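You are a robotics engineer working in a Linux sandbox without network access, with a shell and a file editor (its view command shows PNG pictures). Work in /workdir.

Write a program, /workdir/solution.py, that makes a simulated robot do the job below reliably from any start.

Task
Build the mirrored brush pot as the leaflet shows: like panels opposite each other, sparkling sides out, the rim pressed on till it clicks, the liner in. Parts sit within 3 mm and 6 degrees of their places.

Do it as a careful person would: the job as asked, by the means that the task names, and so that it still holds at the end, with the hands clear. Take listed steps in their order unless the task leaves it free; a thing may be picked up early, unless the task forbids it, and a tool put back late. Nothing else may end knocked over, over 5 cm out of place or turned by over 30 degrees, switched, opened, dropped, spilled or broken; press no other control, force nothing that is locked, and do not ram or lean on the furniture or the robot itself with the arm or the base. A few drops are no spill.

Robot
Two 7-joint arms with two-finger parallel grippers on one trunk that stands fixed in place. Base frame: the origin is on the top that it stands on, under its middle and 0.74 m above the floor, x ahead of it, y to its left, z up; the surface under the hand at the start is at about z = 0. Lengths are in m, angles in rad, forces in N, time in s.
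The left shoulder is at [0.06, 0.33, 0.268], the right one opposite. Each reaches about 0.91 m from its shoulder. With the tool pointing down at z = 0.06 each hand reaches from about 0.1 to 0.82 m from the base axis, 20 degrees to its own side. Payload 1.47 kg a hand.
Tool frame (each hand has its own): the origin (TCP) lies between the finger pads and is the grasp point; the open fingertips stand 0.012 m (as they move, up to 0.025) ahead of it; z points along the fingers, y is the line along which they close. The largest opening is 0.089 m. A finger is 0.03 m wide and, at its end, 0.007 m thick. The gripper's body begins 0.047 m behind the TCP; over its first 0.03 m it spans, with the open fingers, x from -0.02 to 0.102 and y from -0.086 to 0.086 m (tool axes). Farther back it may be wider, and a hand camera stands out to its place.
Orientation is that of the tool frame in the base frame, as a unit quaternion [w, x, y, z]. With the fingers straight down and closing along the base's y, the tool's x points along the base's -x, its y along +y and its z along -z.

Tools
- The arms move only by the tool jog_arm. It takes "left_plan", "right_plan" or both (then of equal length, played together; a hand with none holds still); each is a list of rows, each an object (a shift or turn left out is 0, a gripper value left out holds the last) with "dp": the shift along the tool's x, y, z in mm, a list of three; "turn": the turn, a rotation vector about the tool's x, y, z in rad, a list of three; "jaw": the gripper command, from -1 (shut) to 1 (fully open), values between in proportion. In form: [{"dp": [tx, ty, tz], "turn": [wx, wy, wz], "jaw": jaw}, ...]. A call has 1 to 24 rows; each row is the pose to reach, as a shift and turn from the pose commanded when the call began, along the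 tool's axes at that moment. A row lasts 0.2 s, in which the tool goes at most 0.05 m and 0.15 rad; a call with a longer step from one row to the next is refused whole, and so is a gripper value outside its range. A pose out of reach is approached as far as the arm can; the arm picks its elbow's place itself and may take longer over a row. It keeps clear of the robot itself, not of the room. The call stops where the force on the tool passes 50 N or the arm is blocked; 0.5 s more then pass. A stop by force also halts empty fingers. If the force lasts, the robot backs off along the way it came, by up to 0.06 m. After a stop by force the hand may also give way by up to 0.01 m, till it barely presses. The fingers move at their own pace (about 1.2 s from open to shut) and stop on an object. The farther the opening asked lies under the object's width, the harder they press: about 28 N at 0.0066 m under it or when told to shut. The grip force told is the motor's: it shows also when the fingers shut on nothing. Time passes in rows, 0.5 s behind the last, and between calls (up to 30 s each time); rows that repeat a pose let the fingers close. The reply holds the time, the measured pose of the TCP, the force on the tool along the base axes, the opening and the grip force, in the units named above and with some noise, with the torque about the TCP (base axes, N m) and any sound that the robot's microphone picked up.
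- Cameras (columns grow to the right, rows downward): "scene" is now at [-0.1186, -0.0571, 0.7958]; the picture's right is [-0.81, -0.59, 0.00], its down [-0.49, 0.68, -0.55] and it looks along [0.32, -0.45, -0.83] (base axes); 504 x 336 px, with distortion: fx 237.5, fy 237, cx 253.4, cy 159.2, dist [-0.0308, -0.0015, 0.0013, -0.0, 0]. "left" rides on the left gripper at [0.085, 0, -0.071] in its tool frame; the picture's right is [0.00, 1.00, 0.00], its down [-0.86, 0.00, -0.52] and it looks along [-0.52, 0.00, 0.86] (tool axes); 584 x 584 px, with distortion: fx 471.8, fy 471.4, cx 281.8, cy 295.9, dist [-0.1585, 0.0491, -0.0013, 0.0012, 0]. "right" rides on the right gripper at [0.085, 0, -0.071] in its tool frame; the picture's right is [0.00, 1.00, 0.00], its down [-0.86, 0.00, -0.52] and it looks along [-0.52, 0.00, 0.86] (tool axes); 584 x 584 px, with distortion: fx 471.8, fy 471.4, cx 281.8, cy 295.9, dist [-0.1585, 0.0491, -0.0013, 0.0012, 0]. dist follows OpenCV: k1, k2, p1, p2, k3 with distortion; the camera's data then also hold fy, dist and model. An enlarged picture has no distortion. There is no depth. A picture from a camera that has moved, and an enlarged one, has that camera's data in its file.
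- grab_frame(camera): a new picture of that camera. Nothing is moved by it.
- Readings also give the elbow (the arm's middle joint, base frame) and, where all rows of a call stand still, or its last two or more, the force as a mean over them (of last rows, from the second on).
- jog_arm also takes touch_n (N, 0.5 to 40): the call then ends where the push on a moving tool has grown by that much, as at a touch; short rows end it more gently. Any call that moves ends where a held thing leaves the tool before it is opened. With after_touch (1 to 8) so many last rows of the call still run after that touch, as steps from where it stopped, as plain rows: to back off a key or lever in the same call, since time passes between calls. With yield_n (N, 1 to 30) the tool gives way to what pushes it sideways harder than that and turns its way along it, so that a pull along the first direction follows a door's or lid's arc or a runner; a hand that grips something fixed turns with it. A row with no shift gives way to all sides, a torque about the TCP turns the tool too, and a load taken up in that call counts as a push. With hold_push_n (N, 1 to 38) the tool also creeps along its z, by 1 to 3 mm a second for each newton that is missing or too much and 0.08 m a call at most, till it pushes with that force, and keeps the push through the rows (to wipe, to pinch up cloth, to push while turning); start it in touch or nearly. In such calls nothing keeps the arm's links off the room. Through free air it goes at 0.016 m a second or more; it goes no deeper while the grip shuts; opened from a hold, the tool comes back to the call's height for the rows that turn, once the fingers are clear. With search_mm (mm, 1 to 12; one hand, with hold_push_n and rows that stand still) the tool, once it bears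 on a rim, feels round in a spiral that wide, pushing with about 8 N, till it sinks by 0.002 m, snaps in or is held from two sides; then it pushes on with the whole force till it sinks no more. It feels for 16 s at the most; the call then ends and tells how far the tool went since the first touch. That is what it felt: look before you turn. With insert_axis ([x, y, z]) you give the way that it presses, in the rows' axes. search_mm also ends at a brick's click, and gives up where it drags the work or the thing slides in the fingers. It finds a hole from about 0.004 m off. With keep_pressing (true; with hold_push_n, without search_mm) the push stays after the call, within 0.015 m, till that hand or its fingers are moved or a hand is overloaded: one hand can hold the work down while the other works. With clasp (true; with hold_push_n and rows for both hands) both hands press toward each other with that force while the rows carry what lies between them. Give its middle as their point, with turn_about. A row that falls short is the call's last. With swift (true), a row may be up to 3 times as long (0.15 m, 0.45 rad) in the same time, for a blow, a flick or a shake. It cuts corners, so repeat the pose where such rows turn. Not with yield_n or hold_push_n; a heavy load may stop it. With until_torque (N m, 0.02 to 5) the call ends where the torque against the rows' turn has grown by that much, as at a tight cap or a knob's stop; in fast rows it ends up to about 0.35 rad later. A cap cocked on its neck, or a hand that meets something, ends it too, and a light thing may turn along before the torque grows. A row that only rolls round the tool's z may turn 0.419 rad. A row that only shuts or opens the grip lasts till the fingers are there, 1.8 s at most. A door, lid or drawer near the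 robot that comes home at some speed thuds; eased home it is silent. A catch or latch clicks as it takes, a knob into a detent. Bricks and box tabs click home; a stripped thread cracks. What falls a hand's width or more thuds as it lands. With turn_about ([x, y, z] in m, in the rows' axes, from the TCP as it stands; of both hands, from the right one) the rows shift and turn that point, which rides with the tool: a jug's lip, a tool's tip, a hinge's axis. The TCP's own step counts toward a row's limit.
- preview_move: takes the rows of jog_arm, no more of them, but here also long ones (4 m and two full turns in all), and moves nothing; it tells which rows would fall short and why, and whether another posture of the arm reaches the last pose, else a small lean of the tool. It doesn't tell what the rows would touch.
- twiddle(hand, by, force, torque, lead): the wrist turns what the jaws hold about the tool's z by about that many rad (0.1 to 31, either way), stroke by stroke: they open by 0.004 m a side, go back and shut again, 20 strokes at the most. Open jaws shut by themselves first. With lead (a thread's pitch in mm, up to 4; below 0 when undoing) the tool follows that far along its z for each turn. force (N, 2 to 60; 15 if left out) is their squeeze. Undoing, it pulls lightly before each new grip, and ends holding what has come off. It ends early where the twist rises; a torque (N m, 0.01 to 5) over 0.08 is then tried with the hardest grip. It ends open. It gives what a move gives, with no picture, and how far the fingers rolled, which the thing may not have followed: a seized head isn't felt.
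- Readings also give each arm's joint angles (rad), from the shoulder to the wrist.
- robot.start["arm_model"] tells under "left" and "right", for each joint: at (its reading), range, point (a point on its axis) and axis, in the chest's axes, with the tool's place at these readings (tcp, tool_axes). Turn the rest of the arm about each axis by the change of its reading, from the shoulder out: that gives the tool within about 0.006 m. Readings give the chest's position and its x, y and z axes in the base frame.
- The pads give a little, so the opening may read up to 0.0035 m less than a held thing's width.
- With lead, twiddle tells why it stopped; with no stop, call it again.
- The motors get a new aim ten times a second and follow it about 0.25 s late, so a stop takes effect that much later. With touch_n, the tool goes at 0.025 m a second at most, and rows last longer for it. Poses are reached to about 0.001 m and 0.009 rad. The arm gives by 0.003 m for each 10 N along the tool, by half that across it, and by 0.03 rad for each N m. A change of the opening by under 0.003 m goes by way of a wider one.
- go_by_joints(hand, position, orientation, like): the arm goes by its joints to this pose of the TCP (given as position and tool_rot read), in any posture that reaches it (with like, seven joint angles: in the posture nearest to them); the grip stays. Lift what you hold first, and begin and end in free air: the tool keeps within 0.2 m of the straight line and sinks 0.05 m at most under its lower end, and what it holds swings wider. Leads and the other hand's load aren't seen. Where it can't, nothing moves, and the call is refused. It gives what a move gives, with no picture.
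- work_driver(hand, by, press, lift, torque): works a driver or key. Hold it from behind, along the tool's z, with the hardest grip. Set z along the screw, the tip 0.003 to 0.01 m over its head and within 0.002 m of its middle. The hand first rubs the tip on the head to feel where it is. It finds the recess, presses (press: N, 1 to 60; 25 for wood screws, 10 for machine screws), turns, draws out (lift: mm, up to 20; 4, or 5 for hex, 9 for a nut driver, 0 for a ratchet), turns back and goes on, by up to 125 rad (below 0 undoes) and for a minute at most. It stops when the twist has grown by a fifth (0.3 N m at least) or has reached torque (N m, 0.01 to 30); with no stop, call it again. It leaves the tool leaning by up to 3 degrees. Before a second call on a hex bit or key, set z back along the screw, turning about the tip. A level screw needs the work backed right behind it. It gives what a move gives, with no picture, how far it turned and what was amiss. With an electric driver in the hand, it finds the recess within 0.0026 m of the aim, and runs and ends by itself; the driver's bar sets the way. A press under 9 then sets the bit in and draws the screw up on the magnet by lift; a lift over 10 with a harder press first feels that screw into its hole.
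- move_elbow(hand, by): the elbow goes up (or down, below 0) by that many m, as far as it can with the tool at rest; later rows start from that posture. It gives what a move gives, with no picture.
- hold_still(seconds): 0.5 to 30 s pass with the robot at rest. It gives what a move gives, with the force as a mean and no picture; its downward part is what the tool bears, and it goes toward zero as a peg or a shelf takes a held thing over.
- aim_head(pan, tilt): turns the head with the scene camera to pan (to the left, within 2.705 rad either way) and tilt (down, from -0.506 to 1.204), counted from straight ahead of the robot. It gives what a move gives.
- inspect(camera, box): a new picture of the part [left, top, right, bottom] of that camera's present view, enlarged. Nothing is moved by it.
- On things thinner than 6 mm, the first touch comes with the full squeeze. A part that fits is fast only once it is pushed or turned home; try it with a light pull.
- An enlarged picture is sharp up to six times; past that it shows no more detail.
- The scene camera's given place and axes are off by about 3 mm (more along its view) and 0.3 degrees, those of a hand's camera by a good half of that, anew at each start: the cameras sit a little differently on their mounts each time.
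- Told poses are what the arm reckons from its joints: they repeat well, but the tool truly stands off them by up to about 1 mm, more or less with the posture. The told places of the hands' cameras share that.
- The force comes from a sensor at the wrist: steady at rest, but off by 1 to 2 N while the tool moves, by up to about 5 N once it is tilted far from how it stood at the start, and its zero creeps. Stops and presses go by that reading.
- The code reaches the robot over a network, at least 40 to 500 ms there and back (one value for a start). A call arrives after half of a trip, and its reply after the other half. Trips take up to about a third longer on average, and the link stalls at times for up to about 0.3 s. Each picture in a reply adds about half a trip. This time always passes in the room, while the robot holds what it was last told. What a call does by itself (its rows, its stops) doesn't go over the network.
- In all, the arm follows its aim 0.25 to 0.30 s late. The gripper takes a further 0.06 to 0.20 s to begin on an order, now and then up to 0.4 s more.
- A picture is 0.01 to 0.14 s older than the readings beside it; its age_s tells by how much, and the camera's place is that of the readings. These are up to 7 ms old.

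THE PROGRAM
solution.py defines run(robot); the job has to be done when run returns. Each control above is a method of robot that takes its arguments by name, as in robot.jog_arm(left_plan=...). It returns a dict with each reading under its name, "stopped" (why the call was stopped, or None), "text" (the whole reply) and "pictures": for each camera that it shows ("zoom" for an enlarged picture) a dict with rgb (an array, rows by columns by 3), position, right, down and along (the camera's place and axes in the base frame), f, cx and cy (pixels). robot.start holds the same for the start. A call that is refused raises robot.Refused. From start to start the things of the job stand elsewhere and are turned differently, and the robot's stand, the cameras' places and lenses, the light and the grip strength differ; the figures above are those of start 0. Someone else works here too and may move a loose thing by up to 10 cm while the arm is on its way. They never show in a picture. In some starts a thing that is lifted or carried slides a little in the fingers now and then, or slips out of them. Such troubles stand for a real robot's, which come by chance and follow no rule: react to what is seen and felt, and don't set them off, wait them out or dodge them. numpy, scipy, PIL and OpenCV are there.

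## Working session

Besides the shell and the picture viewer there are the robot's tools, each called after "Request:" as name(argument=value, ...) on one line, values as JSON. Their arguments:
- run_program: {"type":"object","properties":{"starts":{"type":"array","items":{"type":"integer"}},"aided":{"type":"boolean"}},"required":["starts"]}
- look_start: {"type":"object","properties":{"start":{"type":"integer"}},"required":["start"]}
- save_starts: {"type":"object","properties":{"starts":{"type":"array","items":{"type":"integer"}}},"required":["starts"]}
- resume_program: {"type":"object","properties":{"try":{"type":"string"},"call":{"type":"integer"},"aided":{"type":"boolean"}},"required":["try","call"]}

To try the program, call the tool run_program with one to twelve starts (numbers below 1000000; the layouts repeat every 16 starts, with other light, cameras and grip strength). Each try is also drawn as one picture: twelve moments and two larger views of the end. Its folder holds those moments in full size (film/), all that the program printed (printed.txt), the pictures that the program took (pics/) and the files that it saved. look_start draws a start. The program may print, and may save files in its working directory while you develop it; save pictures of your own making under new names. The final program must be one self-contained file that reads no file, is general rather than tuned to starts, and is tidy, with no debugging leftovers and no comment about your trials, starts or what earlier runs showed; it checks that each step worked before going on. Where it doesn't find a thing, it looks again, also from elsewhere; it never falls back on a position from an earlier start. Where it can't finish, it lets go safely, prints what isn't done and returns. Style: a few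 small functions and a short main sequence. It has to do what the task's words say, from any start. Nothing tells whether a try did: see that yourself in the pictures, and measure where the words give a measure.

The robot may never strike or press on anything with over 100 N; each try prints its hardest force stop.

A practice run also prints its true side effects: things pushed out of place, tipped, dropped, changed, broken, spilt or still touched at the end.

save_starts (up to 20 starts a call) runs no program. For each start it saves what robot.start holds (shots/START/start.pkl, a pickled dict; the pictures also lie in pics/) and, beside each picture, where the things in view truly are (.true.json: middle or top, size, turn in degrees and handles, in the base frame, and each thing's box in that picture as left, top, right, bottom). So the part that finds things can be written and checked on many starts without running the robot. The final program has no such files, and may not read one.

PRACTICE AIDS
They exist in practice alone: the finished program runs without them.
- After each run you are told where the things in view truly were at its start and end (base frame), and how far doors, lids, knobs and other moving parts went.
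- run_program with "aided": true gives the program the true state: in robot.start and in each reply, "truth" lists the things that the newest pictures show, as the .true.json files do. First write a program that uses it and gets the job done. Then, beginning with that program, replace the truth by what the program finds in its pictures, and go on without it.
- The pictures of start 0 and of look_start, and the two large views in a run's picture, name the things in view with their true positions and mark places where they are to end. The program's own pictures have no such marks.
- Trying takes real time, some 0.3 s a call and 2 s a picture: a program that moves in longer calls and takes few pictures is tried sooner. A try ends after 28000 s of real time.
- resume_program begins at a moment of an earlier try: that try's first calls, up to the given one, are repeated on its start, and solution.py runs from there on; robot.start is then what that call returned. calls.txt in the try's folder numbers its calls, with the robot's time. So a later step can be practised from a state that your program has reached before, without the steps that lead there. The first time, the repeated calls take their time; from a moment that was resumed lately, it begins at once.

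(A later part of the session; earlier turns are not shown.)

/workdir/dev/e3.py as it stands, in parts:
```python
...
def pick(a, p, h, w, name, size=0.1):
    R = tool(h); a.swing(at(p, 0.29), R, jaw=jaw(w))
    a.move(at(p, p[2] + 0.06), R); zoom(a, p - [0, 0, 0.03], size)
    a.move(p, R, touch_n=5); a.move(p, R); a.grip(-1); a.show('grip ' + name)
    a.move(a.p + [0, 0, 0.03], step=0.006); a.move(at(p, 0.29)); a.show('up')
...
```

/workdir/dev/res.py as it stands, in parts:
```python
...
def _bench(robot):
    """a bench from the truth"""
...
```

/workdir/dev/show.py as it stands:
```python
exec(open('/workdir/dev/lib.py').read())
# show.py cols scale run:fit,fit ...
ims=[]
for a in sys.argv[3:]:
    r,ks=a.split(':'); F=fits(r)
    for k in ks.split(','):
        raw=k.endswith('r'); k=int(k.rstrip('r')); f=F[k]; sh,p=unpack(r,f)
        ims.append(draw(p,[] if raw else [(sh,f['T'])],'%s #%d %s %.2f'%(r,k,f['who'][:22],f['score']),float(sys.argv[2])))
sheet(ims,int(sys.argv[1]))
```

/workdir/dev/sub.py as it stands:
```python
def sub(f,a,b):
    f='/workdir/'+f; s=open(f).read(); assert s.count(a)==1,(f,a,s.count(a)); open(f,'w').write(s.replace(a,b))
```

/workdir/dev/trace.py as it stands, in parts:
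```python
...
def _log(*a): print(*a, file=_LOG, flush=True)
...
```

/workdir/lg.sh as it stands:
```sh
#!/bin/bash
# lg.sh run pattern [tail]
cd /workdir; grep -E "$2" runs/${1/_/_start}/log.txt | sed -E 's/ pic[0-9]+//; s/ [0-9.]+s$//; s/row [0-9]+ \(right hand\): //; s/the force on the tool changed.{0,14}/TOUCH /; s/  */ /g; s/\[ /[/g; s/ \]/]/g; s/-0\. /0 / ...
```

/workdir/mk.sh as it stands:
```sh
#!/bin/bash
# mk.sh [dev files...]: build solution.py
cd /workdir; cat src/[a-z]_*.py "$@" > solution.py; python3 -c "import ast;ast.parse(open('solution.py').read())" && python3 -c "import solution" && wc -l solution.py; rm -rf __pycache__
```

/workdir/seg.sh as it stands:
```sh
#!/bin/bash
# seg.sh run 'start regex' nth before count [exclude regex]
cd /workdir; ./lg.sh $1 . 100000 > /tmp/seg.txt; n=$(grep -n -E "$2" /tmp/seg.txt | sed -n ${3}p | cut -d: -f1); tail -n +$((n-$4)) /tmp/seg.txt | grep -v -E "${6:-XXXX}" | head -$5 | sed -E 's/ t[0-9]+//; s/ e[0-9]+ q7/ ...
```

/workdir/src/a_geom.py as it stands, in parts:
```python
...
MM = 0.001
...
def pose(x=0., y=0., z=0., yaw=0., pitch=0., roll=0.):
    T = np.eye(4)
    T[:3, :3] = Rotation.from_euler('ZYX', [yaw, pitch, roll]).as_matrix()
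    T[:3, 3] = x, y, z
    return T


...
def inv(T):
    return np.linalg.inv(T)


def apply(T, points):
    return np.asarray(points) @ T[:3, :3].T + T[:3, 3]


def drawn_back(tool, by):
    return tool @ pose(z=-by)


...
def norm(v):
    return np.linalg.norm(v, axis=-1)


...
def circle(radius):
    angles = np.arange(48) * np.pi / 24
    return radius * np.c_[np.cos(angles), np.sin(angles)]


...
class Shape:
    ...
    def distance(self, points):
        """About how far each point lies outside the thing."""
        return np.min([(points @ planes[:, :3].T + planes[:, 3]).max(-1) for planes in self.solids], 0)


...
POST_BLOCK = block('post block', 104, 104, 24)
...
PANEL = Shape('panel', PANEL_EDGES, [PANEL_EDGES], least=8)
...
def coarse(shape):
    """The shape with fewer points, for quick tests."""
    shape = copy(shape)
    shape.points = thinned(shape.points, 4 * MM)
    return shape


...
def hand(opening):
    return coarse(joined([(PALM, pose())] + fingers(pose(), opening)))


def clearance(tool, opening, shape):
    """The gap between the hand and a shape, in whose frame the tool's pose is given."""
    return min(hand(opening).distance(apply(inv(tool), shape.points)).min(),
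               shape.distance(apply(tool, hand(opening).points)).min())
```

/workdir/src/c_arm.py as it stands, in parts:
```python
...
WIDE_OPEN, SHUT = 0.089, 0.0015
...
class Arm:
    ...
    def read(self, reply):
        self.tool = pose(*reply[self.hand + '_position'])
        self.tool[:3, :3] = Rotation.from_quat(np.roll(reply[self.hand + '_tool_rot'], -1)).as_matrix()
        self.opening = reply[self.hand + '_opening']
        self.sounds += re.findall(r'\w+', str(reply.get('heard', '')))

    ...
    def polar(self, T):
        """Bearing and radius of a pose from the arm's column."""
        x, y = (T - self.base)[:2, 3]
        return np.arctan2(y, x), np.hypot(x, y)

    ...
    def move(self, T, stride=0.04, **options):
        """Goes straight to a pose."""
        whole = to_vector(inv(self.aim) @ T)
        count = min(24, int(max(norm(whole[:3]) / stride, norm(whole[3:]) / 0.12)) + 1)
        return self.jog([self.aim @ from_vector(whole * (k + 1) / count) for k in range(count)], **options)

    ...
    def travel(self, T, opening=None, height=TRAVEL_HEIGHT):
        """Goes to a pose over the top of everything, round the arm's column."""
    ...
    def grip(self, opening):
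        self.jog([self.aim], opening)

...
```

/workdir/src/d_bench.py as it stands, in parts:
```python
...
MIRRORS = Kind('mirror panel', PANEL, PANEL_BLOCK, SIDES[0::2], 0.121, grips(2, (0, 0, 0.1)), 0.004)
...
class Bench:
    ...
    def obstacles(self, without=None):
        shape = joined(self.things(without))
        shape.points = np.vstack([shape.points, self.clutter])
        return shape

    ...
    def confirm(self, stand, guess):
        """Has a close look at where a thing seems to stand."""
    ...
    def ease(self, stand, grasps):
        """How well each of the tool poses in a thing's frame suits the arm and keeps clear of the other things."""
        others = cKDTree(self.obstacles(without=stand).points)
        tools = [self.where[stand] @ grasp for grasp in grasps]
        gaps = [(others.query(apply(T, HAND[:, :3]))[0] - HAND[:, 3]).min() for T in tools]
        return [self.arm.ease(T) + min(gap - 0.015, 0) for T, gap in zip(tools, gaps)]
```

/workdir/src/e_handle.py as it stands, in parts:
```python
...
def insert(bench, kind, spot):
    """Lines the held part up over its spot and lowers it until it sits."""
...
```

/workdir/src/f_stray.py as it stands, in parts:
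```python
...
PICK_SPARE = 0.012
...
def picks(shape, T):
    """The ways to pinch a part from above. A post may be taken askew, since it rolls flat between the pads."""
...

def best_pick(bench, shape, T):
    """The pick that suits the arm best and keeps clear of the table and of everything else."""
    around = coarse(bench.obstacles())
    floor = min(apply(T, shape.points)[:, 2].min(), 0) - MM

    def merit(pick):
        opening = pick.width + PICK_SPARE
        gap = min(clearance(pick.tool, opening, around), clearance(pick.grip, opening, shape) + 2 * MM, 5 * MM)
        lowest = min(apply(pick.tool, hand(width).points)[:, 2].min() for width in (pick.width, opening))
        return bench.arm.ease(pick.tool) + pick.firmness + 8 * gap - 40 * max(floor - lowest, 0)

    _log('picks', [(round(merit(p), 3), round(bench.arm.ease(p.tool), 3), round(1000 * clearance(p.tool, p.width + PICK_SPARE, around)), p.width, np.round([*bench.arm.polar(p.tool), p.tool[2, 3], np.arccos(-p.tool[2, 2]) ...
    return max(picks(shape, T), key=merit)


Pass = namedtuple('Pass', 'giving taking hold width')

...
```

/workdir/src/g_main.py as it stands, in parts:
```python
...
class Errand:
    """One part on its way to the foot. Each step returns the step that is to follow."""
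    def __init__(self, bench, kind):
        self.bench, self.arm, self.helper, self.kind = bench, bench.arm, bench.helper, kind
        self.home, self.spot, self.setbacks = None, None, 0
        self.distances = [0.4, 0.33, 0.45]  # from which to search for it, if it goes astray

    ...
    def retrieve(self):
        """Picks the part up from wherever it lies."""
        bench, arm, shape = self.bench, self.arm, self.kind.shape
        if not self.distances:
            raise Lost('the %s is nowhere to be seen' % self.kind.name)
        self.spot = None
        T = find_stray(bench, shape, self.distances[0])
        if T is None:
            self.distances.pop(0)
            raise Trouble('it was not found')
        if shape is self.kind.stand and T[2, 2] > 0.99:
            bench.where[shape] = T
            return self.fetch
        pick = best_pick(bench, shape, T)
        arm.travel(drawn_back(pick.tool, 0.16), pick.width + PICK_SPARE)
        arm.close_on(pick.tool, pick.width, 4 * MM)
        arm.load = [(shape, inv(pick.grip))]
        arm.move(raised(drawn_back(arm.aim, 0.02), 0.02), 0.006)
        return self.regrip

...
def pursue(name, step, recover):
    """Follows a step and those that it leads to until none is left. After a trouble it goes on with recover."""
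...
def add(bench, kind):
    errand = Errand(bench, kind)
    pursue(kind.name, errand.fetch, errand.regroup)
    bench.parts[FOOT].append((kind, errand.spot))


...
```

```bash
cd /workdir; ./lg.sh 039_58 . | tail -12 | cut -c1-150; python3 - <<'E'
import sys; sys.path.insert(0,'dev')
from sub import sub
f='src/f_stray.py'
s=open(f).read(); a=s.index("def best_pick("); b=s.index("Pass = namedtuple")
s=s[:a]+'''def best_pick(bench, shape, T, shut=False):
    """The pick that suits the arm best and keeps clear of the table and of everything else, with its merit."""
    around = coarse(bench.obstacles())
    floor = min(apply(T, shape.points)[:, 2].min(), 0) - MM

    def merit(pick):
        opening = 0. if shut else pick.width + PICK_SPARE
        gap = min(clearance(pick.tool, opening, around), 5 * MM)
        if shut:
            return bench.arm.ease(pick.tool) + 8 * gap - 0.2 * pick.tool[2, 2]
        gap = min(gap, clearance(pick.grip, opening, shape) + 2 * MM)
        lowest = min(apply(pick.tool, hand(width).points)[:, 2].min() for width in (pick.width, opening))
        return bench.arm.ease(pick.tool) + pick.firmness + 8 * gap - 40 * max(floor - lowest, 0)

    return max(((merit(pick), pick) for pick in picks(shape, T)), key=lambda entry: entry[0])


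def best_shift(bench, shape, T):
    """The free shift over the table after which a part is picked best, with that pick's merit."""
    around = bench.obstacles()

    def gap(shift):
        return min(around.distance(apply(shift @ T, shape.points)).min(),
                   shape.distance(apply(inv(shift @ T), around.points)).min(), 0)

    shifts = [pose(*way) for length in (0.013, 0.028, 0.05) for way in circle(length)[::4]]
    return max(((best_pick(bench, shape, shift @ T)[0], shift) for shift in shifts if gap(shift) > gap(pose()) - MM),
               key=lambda entry: entry[0], default=(-np.inf, None))


def drag(bench, shape, T, shift):
    """Slides a part over the table under the shut fingertips."""
    arm, tool = bench.arm, best_pick(bench, shape, T, shut=True)[1].tool
    arm.travel(drawn_back(tool, 0.16), SHUT)
    arm.move(tool, touch_n=3)
    arm.move(shift @ arm.aim, 0.003, hold_push_n=6)
    arm.move(drawn_back(arm.aim, 0.16))


'''+s[b:]
open(f,'w').write(s)
sub('src/g_main.py','''        pick = best_pick(bench, shape, T)
''','''        merit, pick = best_pick(bench, shape, T)
        elsewhere, shift = best_shift(bench, shape, T) if merit < 0.01 else (merit, None)
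        _log('picks %.3f %.3f' % (merit, elsewhere), shift is not None and shift[:2, 3] * 1000, pick.width, round(arm.ease(pick.tool), 3), round(1000 * clearance(pick.tool, pick.width + PICK_SPARE, bench.obstacles())), np.round([*arm.polar(pick.tool), pick.tool[2, 3], np.arccos(-pick.tool[2, 2])], 2).tolist())
        if elsewhere > merit + 0.025:
            drag(bench, shape, T, shift)
            return self.retrieve
''')
E
cat > dev/x3.py <<'E'


def _run(robot):
    bench = _bench(robot); arm = bench.arm; arm.lost_at = pose(0.158, -0.48); arm.wall = -.95
    bench.where[POST_BLOCK] = pose(.061, -.469, 0, np.radians(-73)); bench.parts[POST_BLOCK] = []
    e = Errand(bench, MIRRORS); bench.strays.add(PANEL)
    pursue('panel', e.retrieve, e.regroup)
E
./mk.sh dev/trace.py dev/res.py dev/x3.py
```

```text
>>>> [0.158, -0.48, 0.002] 7.0
9 t360 command<grip [157.4 -480.1 160] F [0.2 -0.6 0.3] o0.0 g23 e433 q7 0.02 
10 t363 command<move [157.2 -480.4 40.6] F [0.5 -0.9 0.4] o0.0 g23 e350 q7 0.74 
11 t365 command<move [157.5 -480.3 28.4] F [0.4 -0.6 1.1] o0.0 g23 e361 q7 0.76 TOUCH 
12 t367 command<move [155.9 -476.5 28.1] F [0.2 -0.5 4] o0.0 g22 e250 q7 0.79 right hand out of reac=row 4 (row 4: joint 4 at its end (1 is at the sho
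>>>> [-1.6 3.8 -0.3] [0.156, -0.479, 0.002] 7.0
15 t368 command<move [154.8 -475 39.2] F [0.4 -0.7 0.2] o0.0 g22 e219 q7 0.79 
16 t370 command<move [155.2 -476.1 29.6] F [0.1 -0.5 0.1] o0.0 g23 e212 q7 0.79 right hand out of reac=row 7 (row 7: the arm would meet the robot's bo
17 t372 command<move [163.2 -488.1 28.3] F [-1.1 2 7.1] o0.0 g22 e214 q7 0.83 
>>>> [8 -12 -1.3] [0.163, -0.49, 0.002] 7.0
20 t374 command<move [163 -487.9 176.3] F [0.5 -0.5 0.1] o0.0 g23 e281 q7 0.95 
>>>> VERDICT 4 parts, worst mm/deg [0.7 1]
1560 solution.py
```

Request:
resume_program(try="032_start58", call=214, aided=true)

```text
start 58: the program ran to its end; ended at 814 s after 203 calls; force stops 0; side effects: none; picture: runs/040_start58/film.png
truly, at the start (base frame, m): stone pot foot middle [0.258, -0.48, 0.012], turned -89.0 degrees; grooved post middle [0.025, -0.45, 0.079], turned -163.0 degrees; crushed mirror panel middle [0.176, -0.607, 0.064], turned -93.0 degrees; grooved post middle [0.041, -0.505, 0.079], turned -163.0 degrees; glitter panel middle [0.168, -0.7, 0.064], turned -93.0 degrees; crushed mirror panel middle [0.228, -0.609, 0.064], turned -93.0 degrees; grooved post middle [0.097, -0.489, 0.079], turned -163.0 degrees; glitter panel middle [0.22, -0.703, 0.064], turned -93.0 degrees; teal pot liner middle [0.161, -0.849, 0.068], turned -78.0 degrees; square pot rim middle [0.06, -0.206, 0.009], turned -155.0 degrees; braced canvas middle [0.22, -0.055, 0.008], turned 0.0 degrees; short frame moulding middle [0.225, 0.067, 0.011], turned -180.0 degrees; panel block middle [0.198, -0.655, 0.017], turned -93.0 degrees; short frame moulding middle [0.225, 0.145, 0.011], turned -180.0 degrees; post block middle [0.061, -0.469, 0.012], turned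 -73.0 degrees
truly, at the end (base frame, m): stone pot foot middle [0.259, -0.48, 0.012], turned -88.0 degrees; grooved post middle [0.222, -0.445, 0.079], turned -88.0 degrees; crushed mirror panel middle [0.159, -0.509, 0.002], turned 7.0 degrees; grooved post middle [0.295, -0.443, 0.079], turned -178.0 degrees; grooved post middle [0.224, -0.517, 0.079], turned 4.0 degrees; crushed mirror panel middle [0.223, -0.48, 0.078], turned -88.0 degrees; grooved post middle [0.297, -0.515, 0.079], turned 92.0 degrees; teal pot liner middle [0.161, -0.849, 0.068], turned -78.0 degrees; square pot rim middle [0.06, -0.206, 0.009], turned -155.0 degrees; post block middle [0.063, -0.47, 0.012], turned -74.0 degrees; panel block middle [0.198, -0.655, 0.017], turned -93.0 degrees; brush pot leaflet middle [0.487, -0.452, 0.133], turned -90.0 degrees; picture frame leaflet middle [0.519, 0.37, 0.133], turned -90.0 degrees; short frame moulding middle [0.225, 0.145, 0.011], turned -180.0 degrees; long frame moulding middle [0.25, 0.555, 0.015], turned 0.0 degrees
 po-1-1 [-1  0] t0 | po-11 [0 1] t0 | po1-1 [-1  0] t0 | po11 [0 0] t0
panel: the fingers met something on their way
panel: the fingers met something on their way
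panel: the fingers met something on their way
VERDICT 5 parts, worst mm/deg [1.3 2. ]
```

```bash
cd /workdir; ./lg.sh 040_58 'picks|>>>>|== step|drag|TOUCH|reac' | cut -c1-170 | head -30
```

```text
>>>> po-1-1 [-1 0] t0 | po-11 [0 1] t0 | po1-1 [-1 0] t0 | po11 [0 0] t0
== step panel retrieve
picks -0.068 -0.066 [0 -28] 0.062 0.015 -10 [-1.04, 0.2, 0.02, 0.04]
>>>> panel: the fingers met something on their way
== step panel regroup
== step panel retrieve
picks -0.105 -0.070 [0 -28] 0.062 0.026 -16 [-1.06, 0.21, 0.02, 0.02]
== step panel retrieve
picks -0.078 -0.094 [0 13] 0.062 0.023 -12 [-1.12, 0.24, 0.02, 0.01]
>>>> panel: the fingers met something on their way
== step panel regroup
== step panel retrieve
picks -0.084 -0.097 [0 13] 0.062 0.003 -10 [-1.12, 0.24, 0.02, 0.03]
>>>> panel: the fingers met something on their way
== step panel regroup
== step panel fetch
== step panel set_in
>>>> VERDICT 5 parts, worst mm/deg [1.3 2]
```

```bash
cd /workdir; python3 - <<'E'
import sys; sys.path.insert(0,'dev')
from sub import sub
f='src/f_stray.py'
s=open(f).read(); a=s.index("def drag("); b=s.index("Pass = namedtuple")
s=s[:a]+'''def loosen(bench, shape, T, merit):
    """Frees a part that is hemmed in: slides it under the shut fingertips, or else spreads them to make room."""
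    arm, pick = bench.arm, best_pick(bench, shape, T, shut=True)[1]
    elsewhere, shift = best_shift(bench, shape, T)
    _log('loosen %.3f %.3f' % (merit, elsewhere), shift is not None and shift[:2, 3] * 1000)
    arm.travel(drawn_back(pick.tool, 0.16), SHUT)
    arm.move(pick.tool, touch_n=3)
    if elsewhere > max(merit + 0.025, -0.04):
        arm.move(shift @ arm.aim, 0.003, hold_push_n=6)
    else:
        arm.move(drawn_back(arm.aim, 0.002))
        arm.grip(min(pick.width + 0.03, WIDE_OPEN))
        arm.grip(pick.width)
    arm.move(drawn_back(arm.aim, 0.16))


'''+s[b:]
open(f,'w').write(s)
f='src/g_main.py'
s=open(f).read(); a=s.index("        elsewhere, shift = best_shift"); b=s.index("        arm.travel(drawn_back(pick.tool, 0.16), pick.width")
s=s[:a]+'''        _log('picks %.3f' % merit, pick.width, round(arm.ease(pick.tool), 3), round(1000 * clearance(pick.tool, pick.width + PICK_SPARE, bench.obstacles())), np.round([*arm.polar(pick.tool), pick.tool[2, 3], np.arccos(-pick.tool[2, 2])], 2).tolist())
        if merit < 0 and self.tried:
            self.tried = False
            loosen(bench, shape, T, merit)
            return self.retrieve
        self.tried = True
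'''+s[b:]
open(f,'w').write(s)
sub(f,"self.home, self.spot, self.setbacks = None, None, 0","self.home, self.spot, self.setbacks, self.tried = None, None, 0, False")
E
sed -i 's/pursue(.panel., e.retrieve, e.regroup)/e.tried = True; pursue("panel", e.retrieve, e.regroup)/' dev/x3.py
./mk.sh dev/trace.py dev/res.py dev/x3.py
```

```text
1568 solution.py
```

Request:
resume_program(try="032_start58", call=214, aided=true)

```text
start 58: the program ran to its end; ended at 1026 s after 289 calls; force stops 0; side effects: none; picture: runs/041_start58/film.png
truly, at the start (base frame, m): stone pot foot middle [0.258, -0.48, 0.012], turned -89.0 degrees; grooved post middle [0.025, -0.45, 0.079], turned -163.0 degrees; crushed mirror panel middle [0.176, -0.607, 0.064], turned -93.0 degrees; grooved post middle [0.041, -0.505, 0.079], turned -163.0 degrees; glitter panel middle [0.168, -0.7, 0.064], turned -93.0 degrees; crushed mirror panel middle [0.228, -0.609, 0.064], turned -93.0 degrees; grooved post middle [0.097, -0.489, 0.079], turned -163.0 degrees; glitter panel middle [0.22, -0.703, 0.064], turned -93.0 degrees; teal pot liner middle [0.161, -0.849, 0.068], turned -78.0 degrees; square pot rim middle [0.06, -0.206, 0.009], turned -155.0 degrees; braced canvas middle [0.22, -0.055, 0.008], turned 0.0 degrees; short frame moulding middle [0.225, 0.067, 0.011], turned -180.0 degrees; panel block middle [0.198, -0.655, 0.017], turned -93.0 degrees; short frame moulding middle [0.225, 0.145, 0.011], turned -180.0 degrees; post block middle [0.061, -0.469, 0.012], turned -73.0 degrees
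truly, at the end (base frame, m): stone pot foot middle [0.265, -0.478, 0.012], turned -94.0 degrees; grooved post middle [0.232, -0.439, 0.079], turned -95.0 degrees; crushed mirror panel middle [0.158, -0.481, 0.002], turned 7.0 degrees; grooved post middle [0.304, -0.444, 0.079], turned 177.0 degrees; grooved post middle [0.227, -0.511, 0.079], turned -2.0 degrees; crushed mirror panel middle [0.229, -0.475, 0.078], turned -93.0 degrees; grooved post middle [0.299, -0.515, 0.079], turned 87.0 degrees; square pot rim middle [0.06, -0.206, 0.009], turned -155.0 degrees; panel block middle [0.198, -0.655, 0.017], turned -93.0 degrees; post block middle [0.048, -0.471, 0.012], turned -75.0 degrees; brush pot leaflet middle [0.487, -0.452, 0.133], turned -90.0 degrees; picture frame leaflet middle [0.519, 0.37, 0.133], turned -90.0 degrees; short frame moulding middle [0.225, 0.145, 0.011], turned -180.0 degrees; long frame moulding middle [0.25, 0.555, 0.015], turned 0.0 degrees
 po-1-1 [-1  0] t0 | po-11 [0 1] t0 | po1-1 [-1  0] t0 | po11 [0 0] t0
panel: the fingers met something on their way
panel: the fingers met something on their way
panel: the fingers met something on their way
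VERDICT 5 parts, worst mm/deg [1.5 2. ]
```

```bash
cd /workdir; ./lg.sh 041_58 'picks|>>>>|== step|loosen|TOUCH|reac|TRUTH' | cut -c1-170 | head -30
```

```text
>>>> po-1-1 [-1 0] t0 | po-11 [0 1] t0 | po1-1 [-1 0] t0 | po11 [0 0] t0
== step panel retrieve
picks -0.093 0.062 0.02 -14 [-1.04, 0.2, 0.02, 0.01]
loosen -0.093 -0.070 [0 -28]
== step panel retrieve
 ## TRUTH moved stone pot foot [0.258, -0.48, 0.012] -89.0 -> [0.265, -0.478, 0.012] -94.0 0
 ## TRUTH moved post block [0.061, -0.469, 0.012] -73.0 -> [0.051, -0.471, 0.012] -73.0 0
picks -0.067 0.062 0.026 -11 [-1.04, 0.2, 0.02, 0.04]
>>>> panel: the fingers met something on their way
== step panel regroup
== step panel retrieve
picks -0.106 0.062 0.026 -16 [-1.06, 0.21, 0.02, 0.01]
loosen -0.106 -0.065 [0 -28]
== step panel retrieve
picks -0.090 0.062 0.0 -11 [-1.04, 0.2, 0.02, 0.04]
>>>> panel: the fingers met something on their way
== step panel regroup
== step panel retrieve
picks -0.107 0.062 0.026 -16 [-1.06, 0.21, 0.02, 0.02]
loosen -0.107 -0.069 [0 -28]
== step panel retrieve
picks -0.116 0.062 0.026 -17 [-1.06, 0.21, 0.02, 0.03]
>>>> panel: the fingers met something on their way
== step panel regroup
== step panel fetch
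== step panel set_in
>>>> VERDICT 5 parts, worst mm/deg [1.5 2]
```

```bash
cd /workdir; python3 - <<'E'
import sys; sys.path.insert(0,'dev')
from sub import sub
f='src/f_stray.py'
sub(f,'''    else:
        arm.move(drawn_back(arm.aim, 0.002))
        arm.grip(min(pick.width + 0.03, WIDE_OPEN))
        arm.grip(pick.width)
    arm.move(drawn_back(arm.aim, 0.16))
''','''    arm.move(drawn_back(arm.aim, 0.003))
    for opening in min(pick.width + 0.03, WIDE_OPEN), pick.width:
        arm.grip(opening)
    arm.move(drawn_back(arm.aim, 0.16))
    for stand, place in list(bench.where.items()):
        if norm((place - T)[:2, 3]) < 0.2:
            bench.confirm(stand, place)
''')
sub(f,"slides it under the shut fingertips, or else spreads them to make room.","slides it under the shut fingertips, and spreads them to make room.")
sub(f,"for opening in min(pick.width + 0.03, WIDE_OPEN), pick.width:","for opening in min(pick.width + 0.03, WIDE_OPEN), pick.width + 0.006:")
E
./mk.sh dev/trace.py dev/res.py dev/x3.py
```

```text
1570 solution.py
```

Request:
resume_program(try="032_start58", call=214, aided=true)

```text
start 58: the program ran to its end; ended at 1113 s after 320 calls; force stops 1, the hardest at 50 N; side effects: none; picture: runs/042_start58/film.png
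truly, at the start (base frame, m): stone pot foot middle [0.258, -0.48, 0.012], turned -89.0 degrees; grooved post middle [0.025, -0.45, 0.079], turned -163.0 degrees; crushed mirror panel middle [0.176, -0.607, 0.064], turned -93.0 degrees; grooved post middle [0.041, -0.505, 0.079], turned -163.0 degrees; glitter panel middle [0.168, -0.7, 0.064], turned -93.0 degrees; crushed mirror panel middle [0.228, -0.609, 0.064], turned -93.0 degrees; grooved post middle [0.097, -0.489, 0.079], turned -163.0 degrees; glitter panel middle [0.22, -0.703, 0.064], turned -93.0 degrees; teal pot liner middle [0.161, -0.849, 0.068], turned -78.0 degrees; square pot rim middle [0.06, -0.206, 0.009], turned -155.0 degrees; braced canvas middle [0.22, -0.055, 0.008], turned 0.0 degrees; short frame moulding middle [0.225, 0.067, 0.011], turned -180.0 degrees; panel block middle [0.198, -0.655, 0.017], turned -93.0 degrees; short frame moulding middle [0.225, 0.145, 0.011], turned -180.0 degrees; post block middle [0.061, -0.469, 0.012], turned -73.0 degrees
truly, at the end (base frame, m): stone pot foot middle [0.266, -0.48, 0.012], turned -91.0 degrees; grooved post middle [0.231, -0.443, 0.079], turned -91.0 degrees; crushed mirror panel middle [0.154, -0.49, 0.002], turned 7.0 degrees; grooved post middle [0.303, -0.445, 0.079], turned 179.0 degrees; glitter panel middle [0.17, -0.7, 0.064], turned -93.0 degrees; grooved post middle [0.229, -0.515, 0.079], turned -2.0 degrees; crushed mirror panel middle [0.265, -0.516, 0.078], turned -1.0 degrees; grooved post middle [0.302, -0.516, 0.079], turned 89.0 degrees; glitter panel middle [0.221, -0.703, 0.064], turned -93.0 degrees; teal pot liner middle [0.161, -0.849, 0.068], turned -78.0 degrees; square pot rim middle [0.06, -0.206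, 0.009], turned -155.0 degrees; panel block middle [0.198, -0.655, 0.017], turned -93.0 degrees; brush pot leaflet middle [0.487, -0.452, 0.133], turned -90.0 degrees; post block middle [0.036, -0.467, 0.012], turned -78.0 degrees; picture frame leaflet middle [0.519, 0.37, 0.133], turned -90.0 degrees; short frame moulding middle [0.225, 0.145, 0.011], turned -180.0 degrees
 po-1-1 [-1  0] t0 | po-11 [0 1] t0 | po1-1 [-1  0] t0 | po11 [0 0] t0
panel: the fingers met something on their way
panel: the fingers met something on their way
panel: stopped in row 1 (right hand): the force on the tool passed its limit at 50 N (the readings are from after the stop); the commanded pose is now the measured one
VERDICT 5 parts, worst mm/deg [0.9 1. ]
```

```bash
cd /workdir; ./lg.sh 042_58 'picks|>>>>|== step|loosen|TOUCH|reac|TRUTH' | cut -c1-170 | head -30
```

```text
>>>> po-1-1 [-1 0] t0 | po-11 [0 1] t0 | po1-1 [-1 0] t0 | po11 [0 0] t0
== step panel retrieve
picks -0.065 0.062 0.025 -11 [-1.04, 0.2, 0.02, 0.04]
loosen -0.065 -0.065 [0 -28]
 ## TRUTH moved stone pot foot [0.258, -0.48, 0.012] -89.0 -> [0.265, -0.479, 0.012] -92.0 0
 ## TRUTH moved post block [0.061, -0.469, 0.012] -73.0 -> [0.05, -0.471, 0.012] -74.0 0
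 fit#6 confirm<loosen foot 0.77 [0 0 0.1 0 0 180] ERR [-1.2 -0.2 0.8] yaw 0.1 tilt 0/0.0
== step panel retrieve
picks -0.056 0.062 0.027 -10 [-1.04, 0.2, 0.02, 0.02]
>>>> panel: the fingers met something on their way
== step panel regroup
== step panel retrieve
picks -0.058 0.062 0.007 -8 [-1.04, 0.2, 0.02, 0.06]
loosen -0.058 -0.027 [-11.3 6.5]
 ## TRUTH moved post block [0.05, -0.471, 0.012] -74.0 -> [0.036, -0.467, 0.012] -78.0 0
 fit#19 confirm<loosen foot 0.65 [0 0 0 0 0 0] ERR [-0.6 1.9 0.7] yaw 0.2 tilt 0/0.1
== step panel retrieve
picks -0.026 0.062 0.029 -6 [-1.18, 0.2, 0.02, 0.03]
>>>> panel: the fingers met something on their way
== step panel regroup
== step panel retrieve
picks -0.045 0.062 0.015 -7 [-1.18, 0.2, 0.02, 0.03]
loosen -0.045 0.012 [-6.5 -11.3]
 fit#32 confirm<loosen foot 0.62 [-0.1 0.1 -0.1 0 0 -90] ERR [-0.9 1.6 0.2] yaw 0.2 tilt 0/0.1
== step panel retrieve
picks 0.011 0.062 0.029 -2 [-1.23, 0.21, 0.02, 0.03]
>>>> panel: stopped in the force on the tool passed its limit at 50 N (the readings are from after the stop); the commanded pose is now the measured one
== step panel regroup
== step panel fetch
== step panel set_in
```

```bash
cd /workdir; for n in 2 4 6; do ./seg.sh 042_58 'picks' $n 1 11 'swing' | cut -c1-150; done; python3 dev/show.py 2 0.7 042_58:23,36
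```

```text
 fit#12 fit_anyhow<find_stray panel 0.50 [0.5 -0.6 -0.2 0.2 0.2 2.5] ERR [1 0.3 0.2] yaw -0.2 tilt 90/88.8
picks -0.056 0.062 0.027 -10 [-1.04, 0.2, 0.02, 0.02]
86 command<move [194.4 -422.8 320] F [1 -1 -0.4] o88.9 g0 q 2.81 
88 command<grip [160.8 -504.1 320.3] F [0.5 -1.1 0.2] o74.2 g0 q -2.69 
89 command<move [160.3 -503.9 180.2] F [0.2 -1.2 0] o74.2 g0 q -2.70 
90 command<move [160.4 -504.1 165.6] F [0.6 -1.1 0.4] o74.2 g0 q -2.69 
91 command<move [161.2 -502.7 41] F [-0.7 -0.6 1] o74.2 g0 q -2.46 TOUCH 
>>>> panel: the fingers met something on their way
== step panel regroup
92 command<free_hands [161.2 -502.8 41.1] F [-0.9 -0.4 1] o74.2 g0 q -2.46 
93 LEFT command<free_hands [359.9 330.2 380.2] F [-0.1 0.2 0.5] o88.9 g0 q 0.00 
 fit#25 fit_anyhow<find_stray panel 0.50 [0.8 -1.1 1.8 -0.9 -0.6 -3.8] ERR [0.1 -1 0.2] yaw 0.4 tilt 90/91.0
picks -0.026 0.062 0.029 -6 [-1.18, 0.2, 0.02, 0.03]
181 command<move [170.9 -451.9 320] F [0.6 -0.8 -0.3] o88.6 g0 q -1.99 
183 command<grip [131.4 -518.1 319.8] F [0.6 -0.9 -0.4] o73.4 g0 q 0.27 
184 command<move [130.9 -518.4 180.4] F [0.4 -0.8 -0.2] o73.4 g0 q 0.27 
185 command<move [132 -518.3 165.6] F [0.5 -1.1 0] o73.4 g0 q 0.27 
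186 command<move [134.2 -515.8 42.2] F [-0.1 -1.1 0.9] o73.4 g1 q 0.97 TOUCH 
>>>> panel: the fingers met something on their way
== step panel regroup
187 command<free_hands [134.5 -515.8 42.4] F [0.1 -0.9 0.5] o73.4 g0 q 0.97 
188 LEFT command<free_hands [360 329.9 380] F [0 0.1 1] o88.9 g0 q 0.00 
 fit#38 fit_anyhow<find_stray panel 0.49 [0.2 -0.8 -1.2 -1.3 -0.5 2.7] ERR [-0.7 -0.3 -0.1] yaw 0.6 tilt 90/90.2
picks 0.011 0.062 0.029 -2 [-1.23, 0.21, 0.02, 0.03]
276 command<move [166.1 -463.3 319.9] F [0.2 -0.6 -0.5] o88.9 g0 q -2.04 
278 command<grip [124.6 -526 319.5] F [0.4 -1.2 -0.1] o74.2 g0 q 0.25 
279 command<move [124.6 -525.5 181.1] F [0.1 -1 -0.1] o74.2 g0 q 0.24 
280 command<move [124.6 -526 165.6] F [-0.1 -1.2 -0.1] o74.2 g0 q 0.24 
281 command<move [129.5 -525.8 21.3] F [0.1 -1.4 -0.1] o74.2 g0 q -0.04 
282 command<grip [129.7 -529.7 28.8] F [-1.4 -1.4 3.6] o7.2 g1 q -0.06 the force on the tool passed its limit at 
>>>> panel: stopped in the force on the tool passed its limit at 50 N (the readings are from after the stop); the commanded pose is now the measured o
== step panel regroup
283 command<free_hands [129.4 -528.3 29.6] F [0.2 -1.2 0] o0.0 g22 q -0.06 
```

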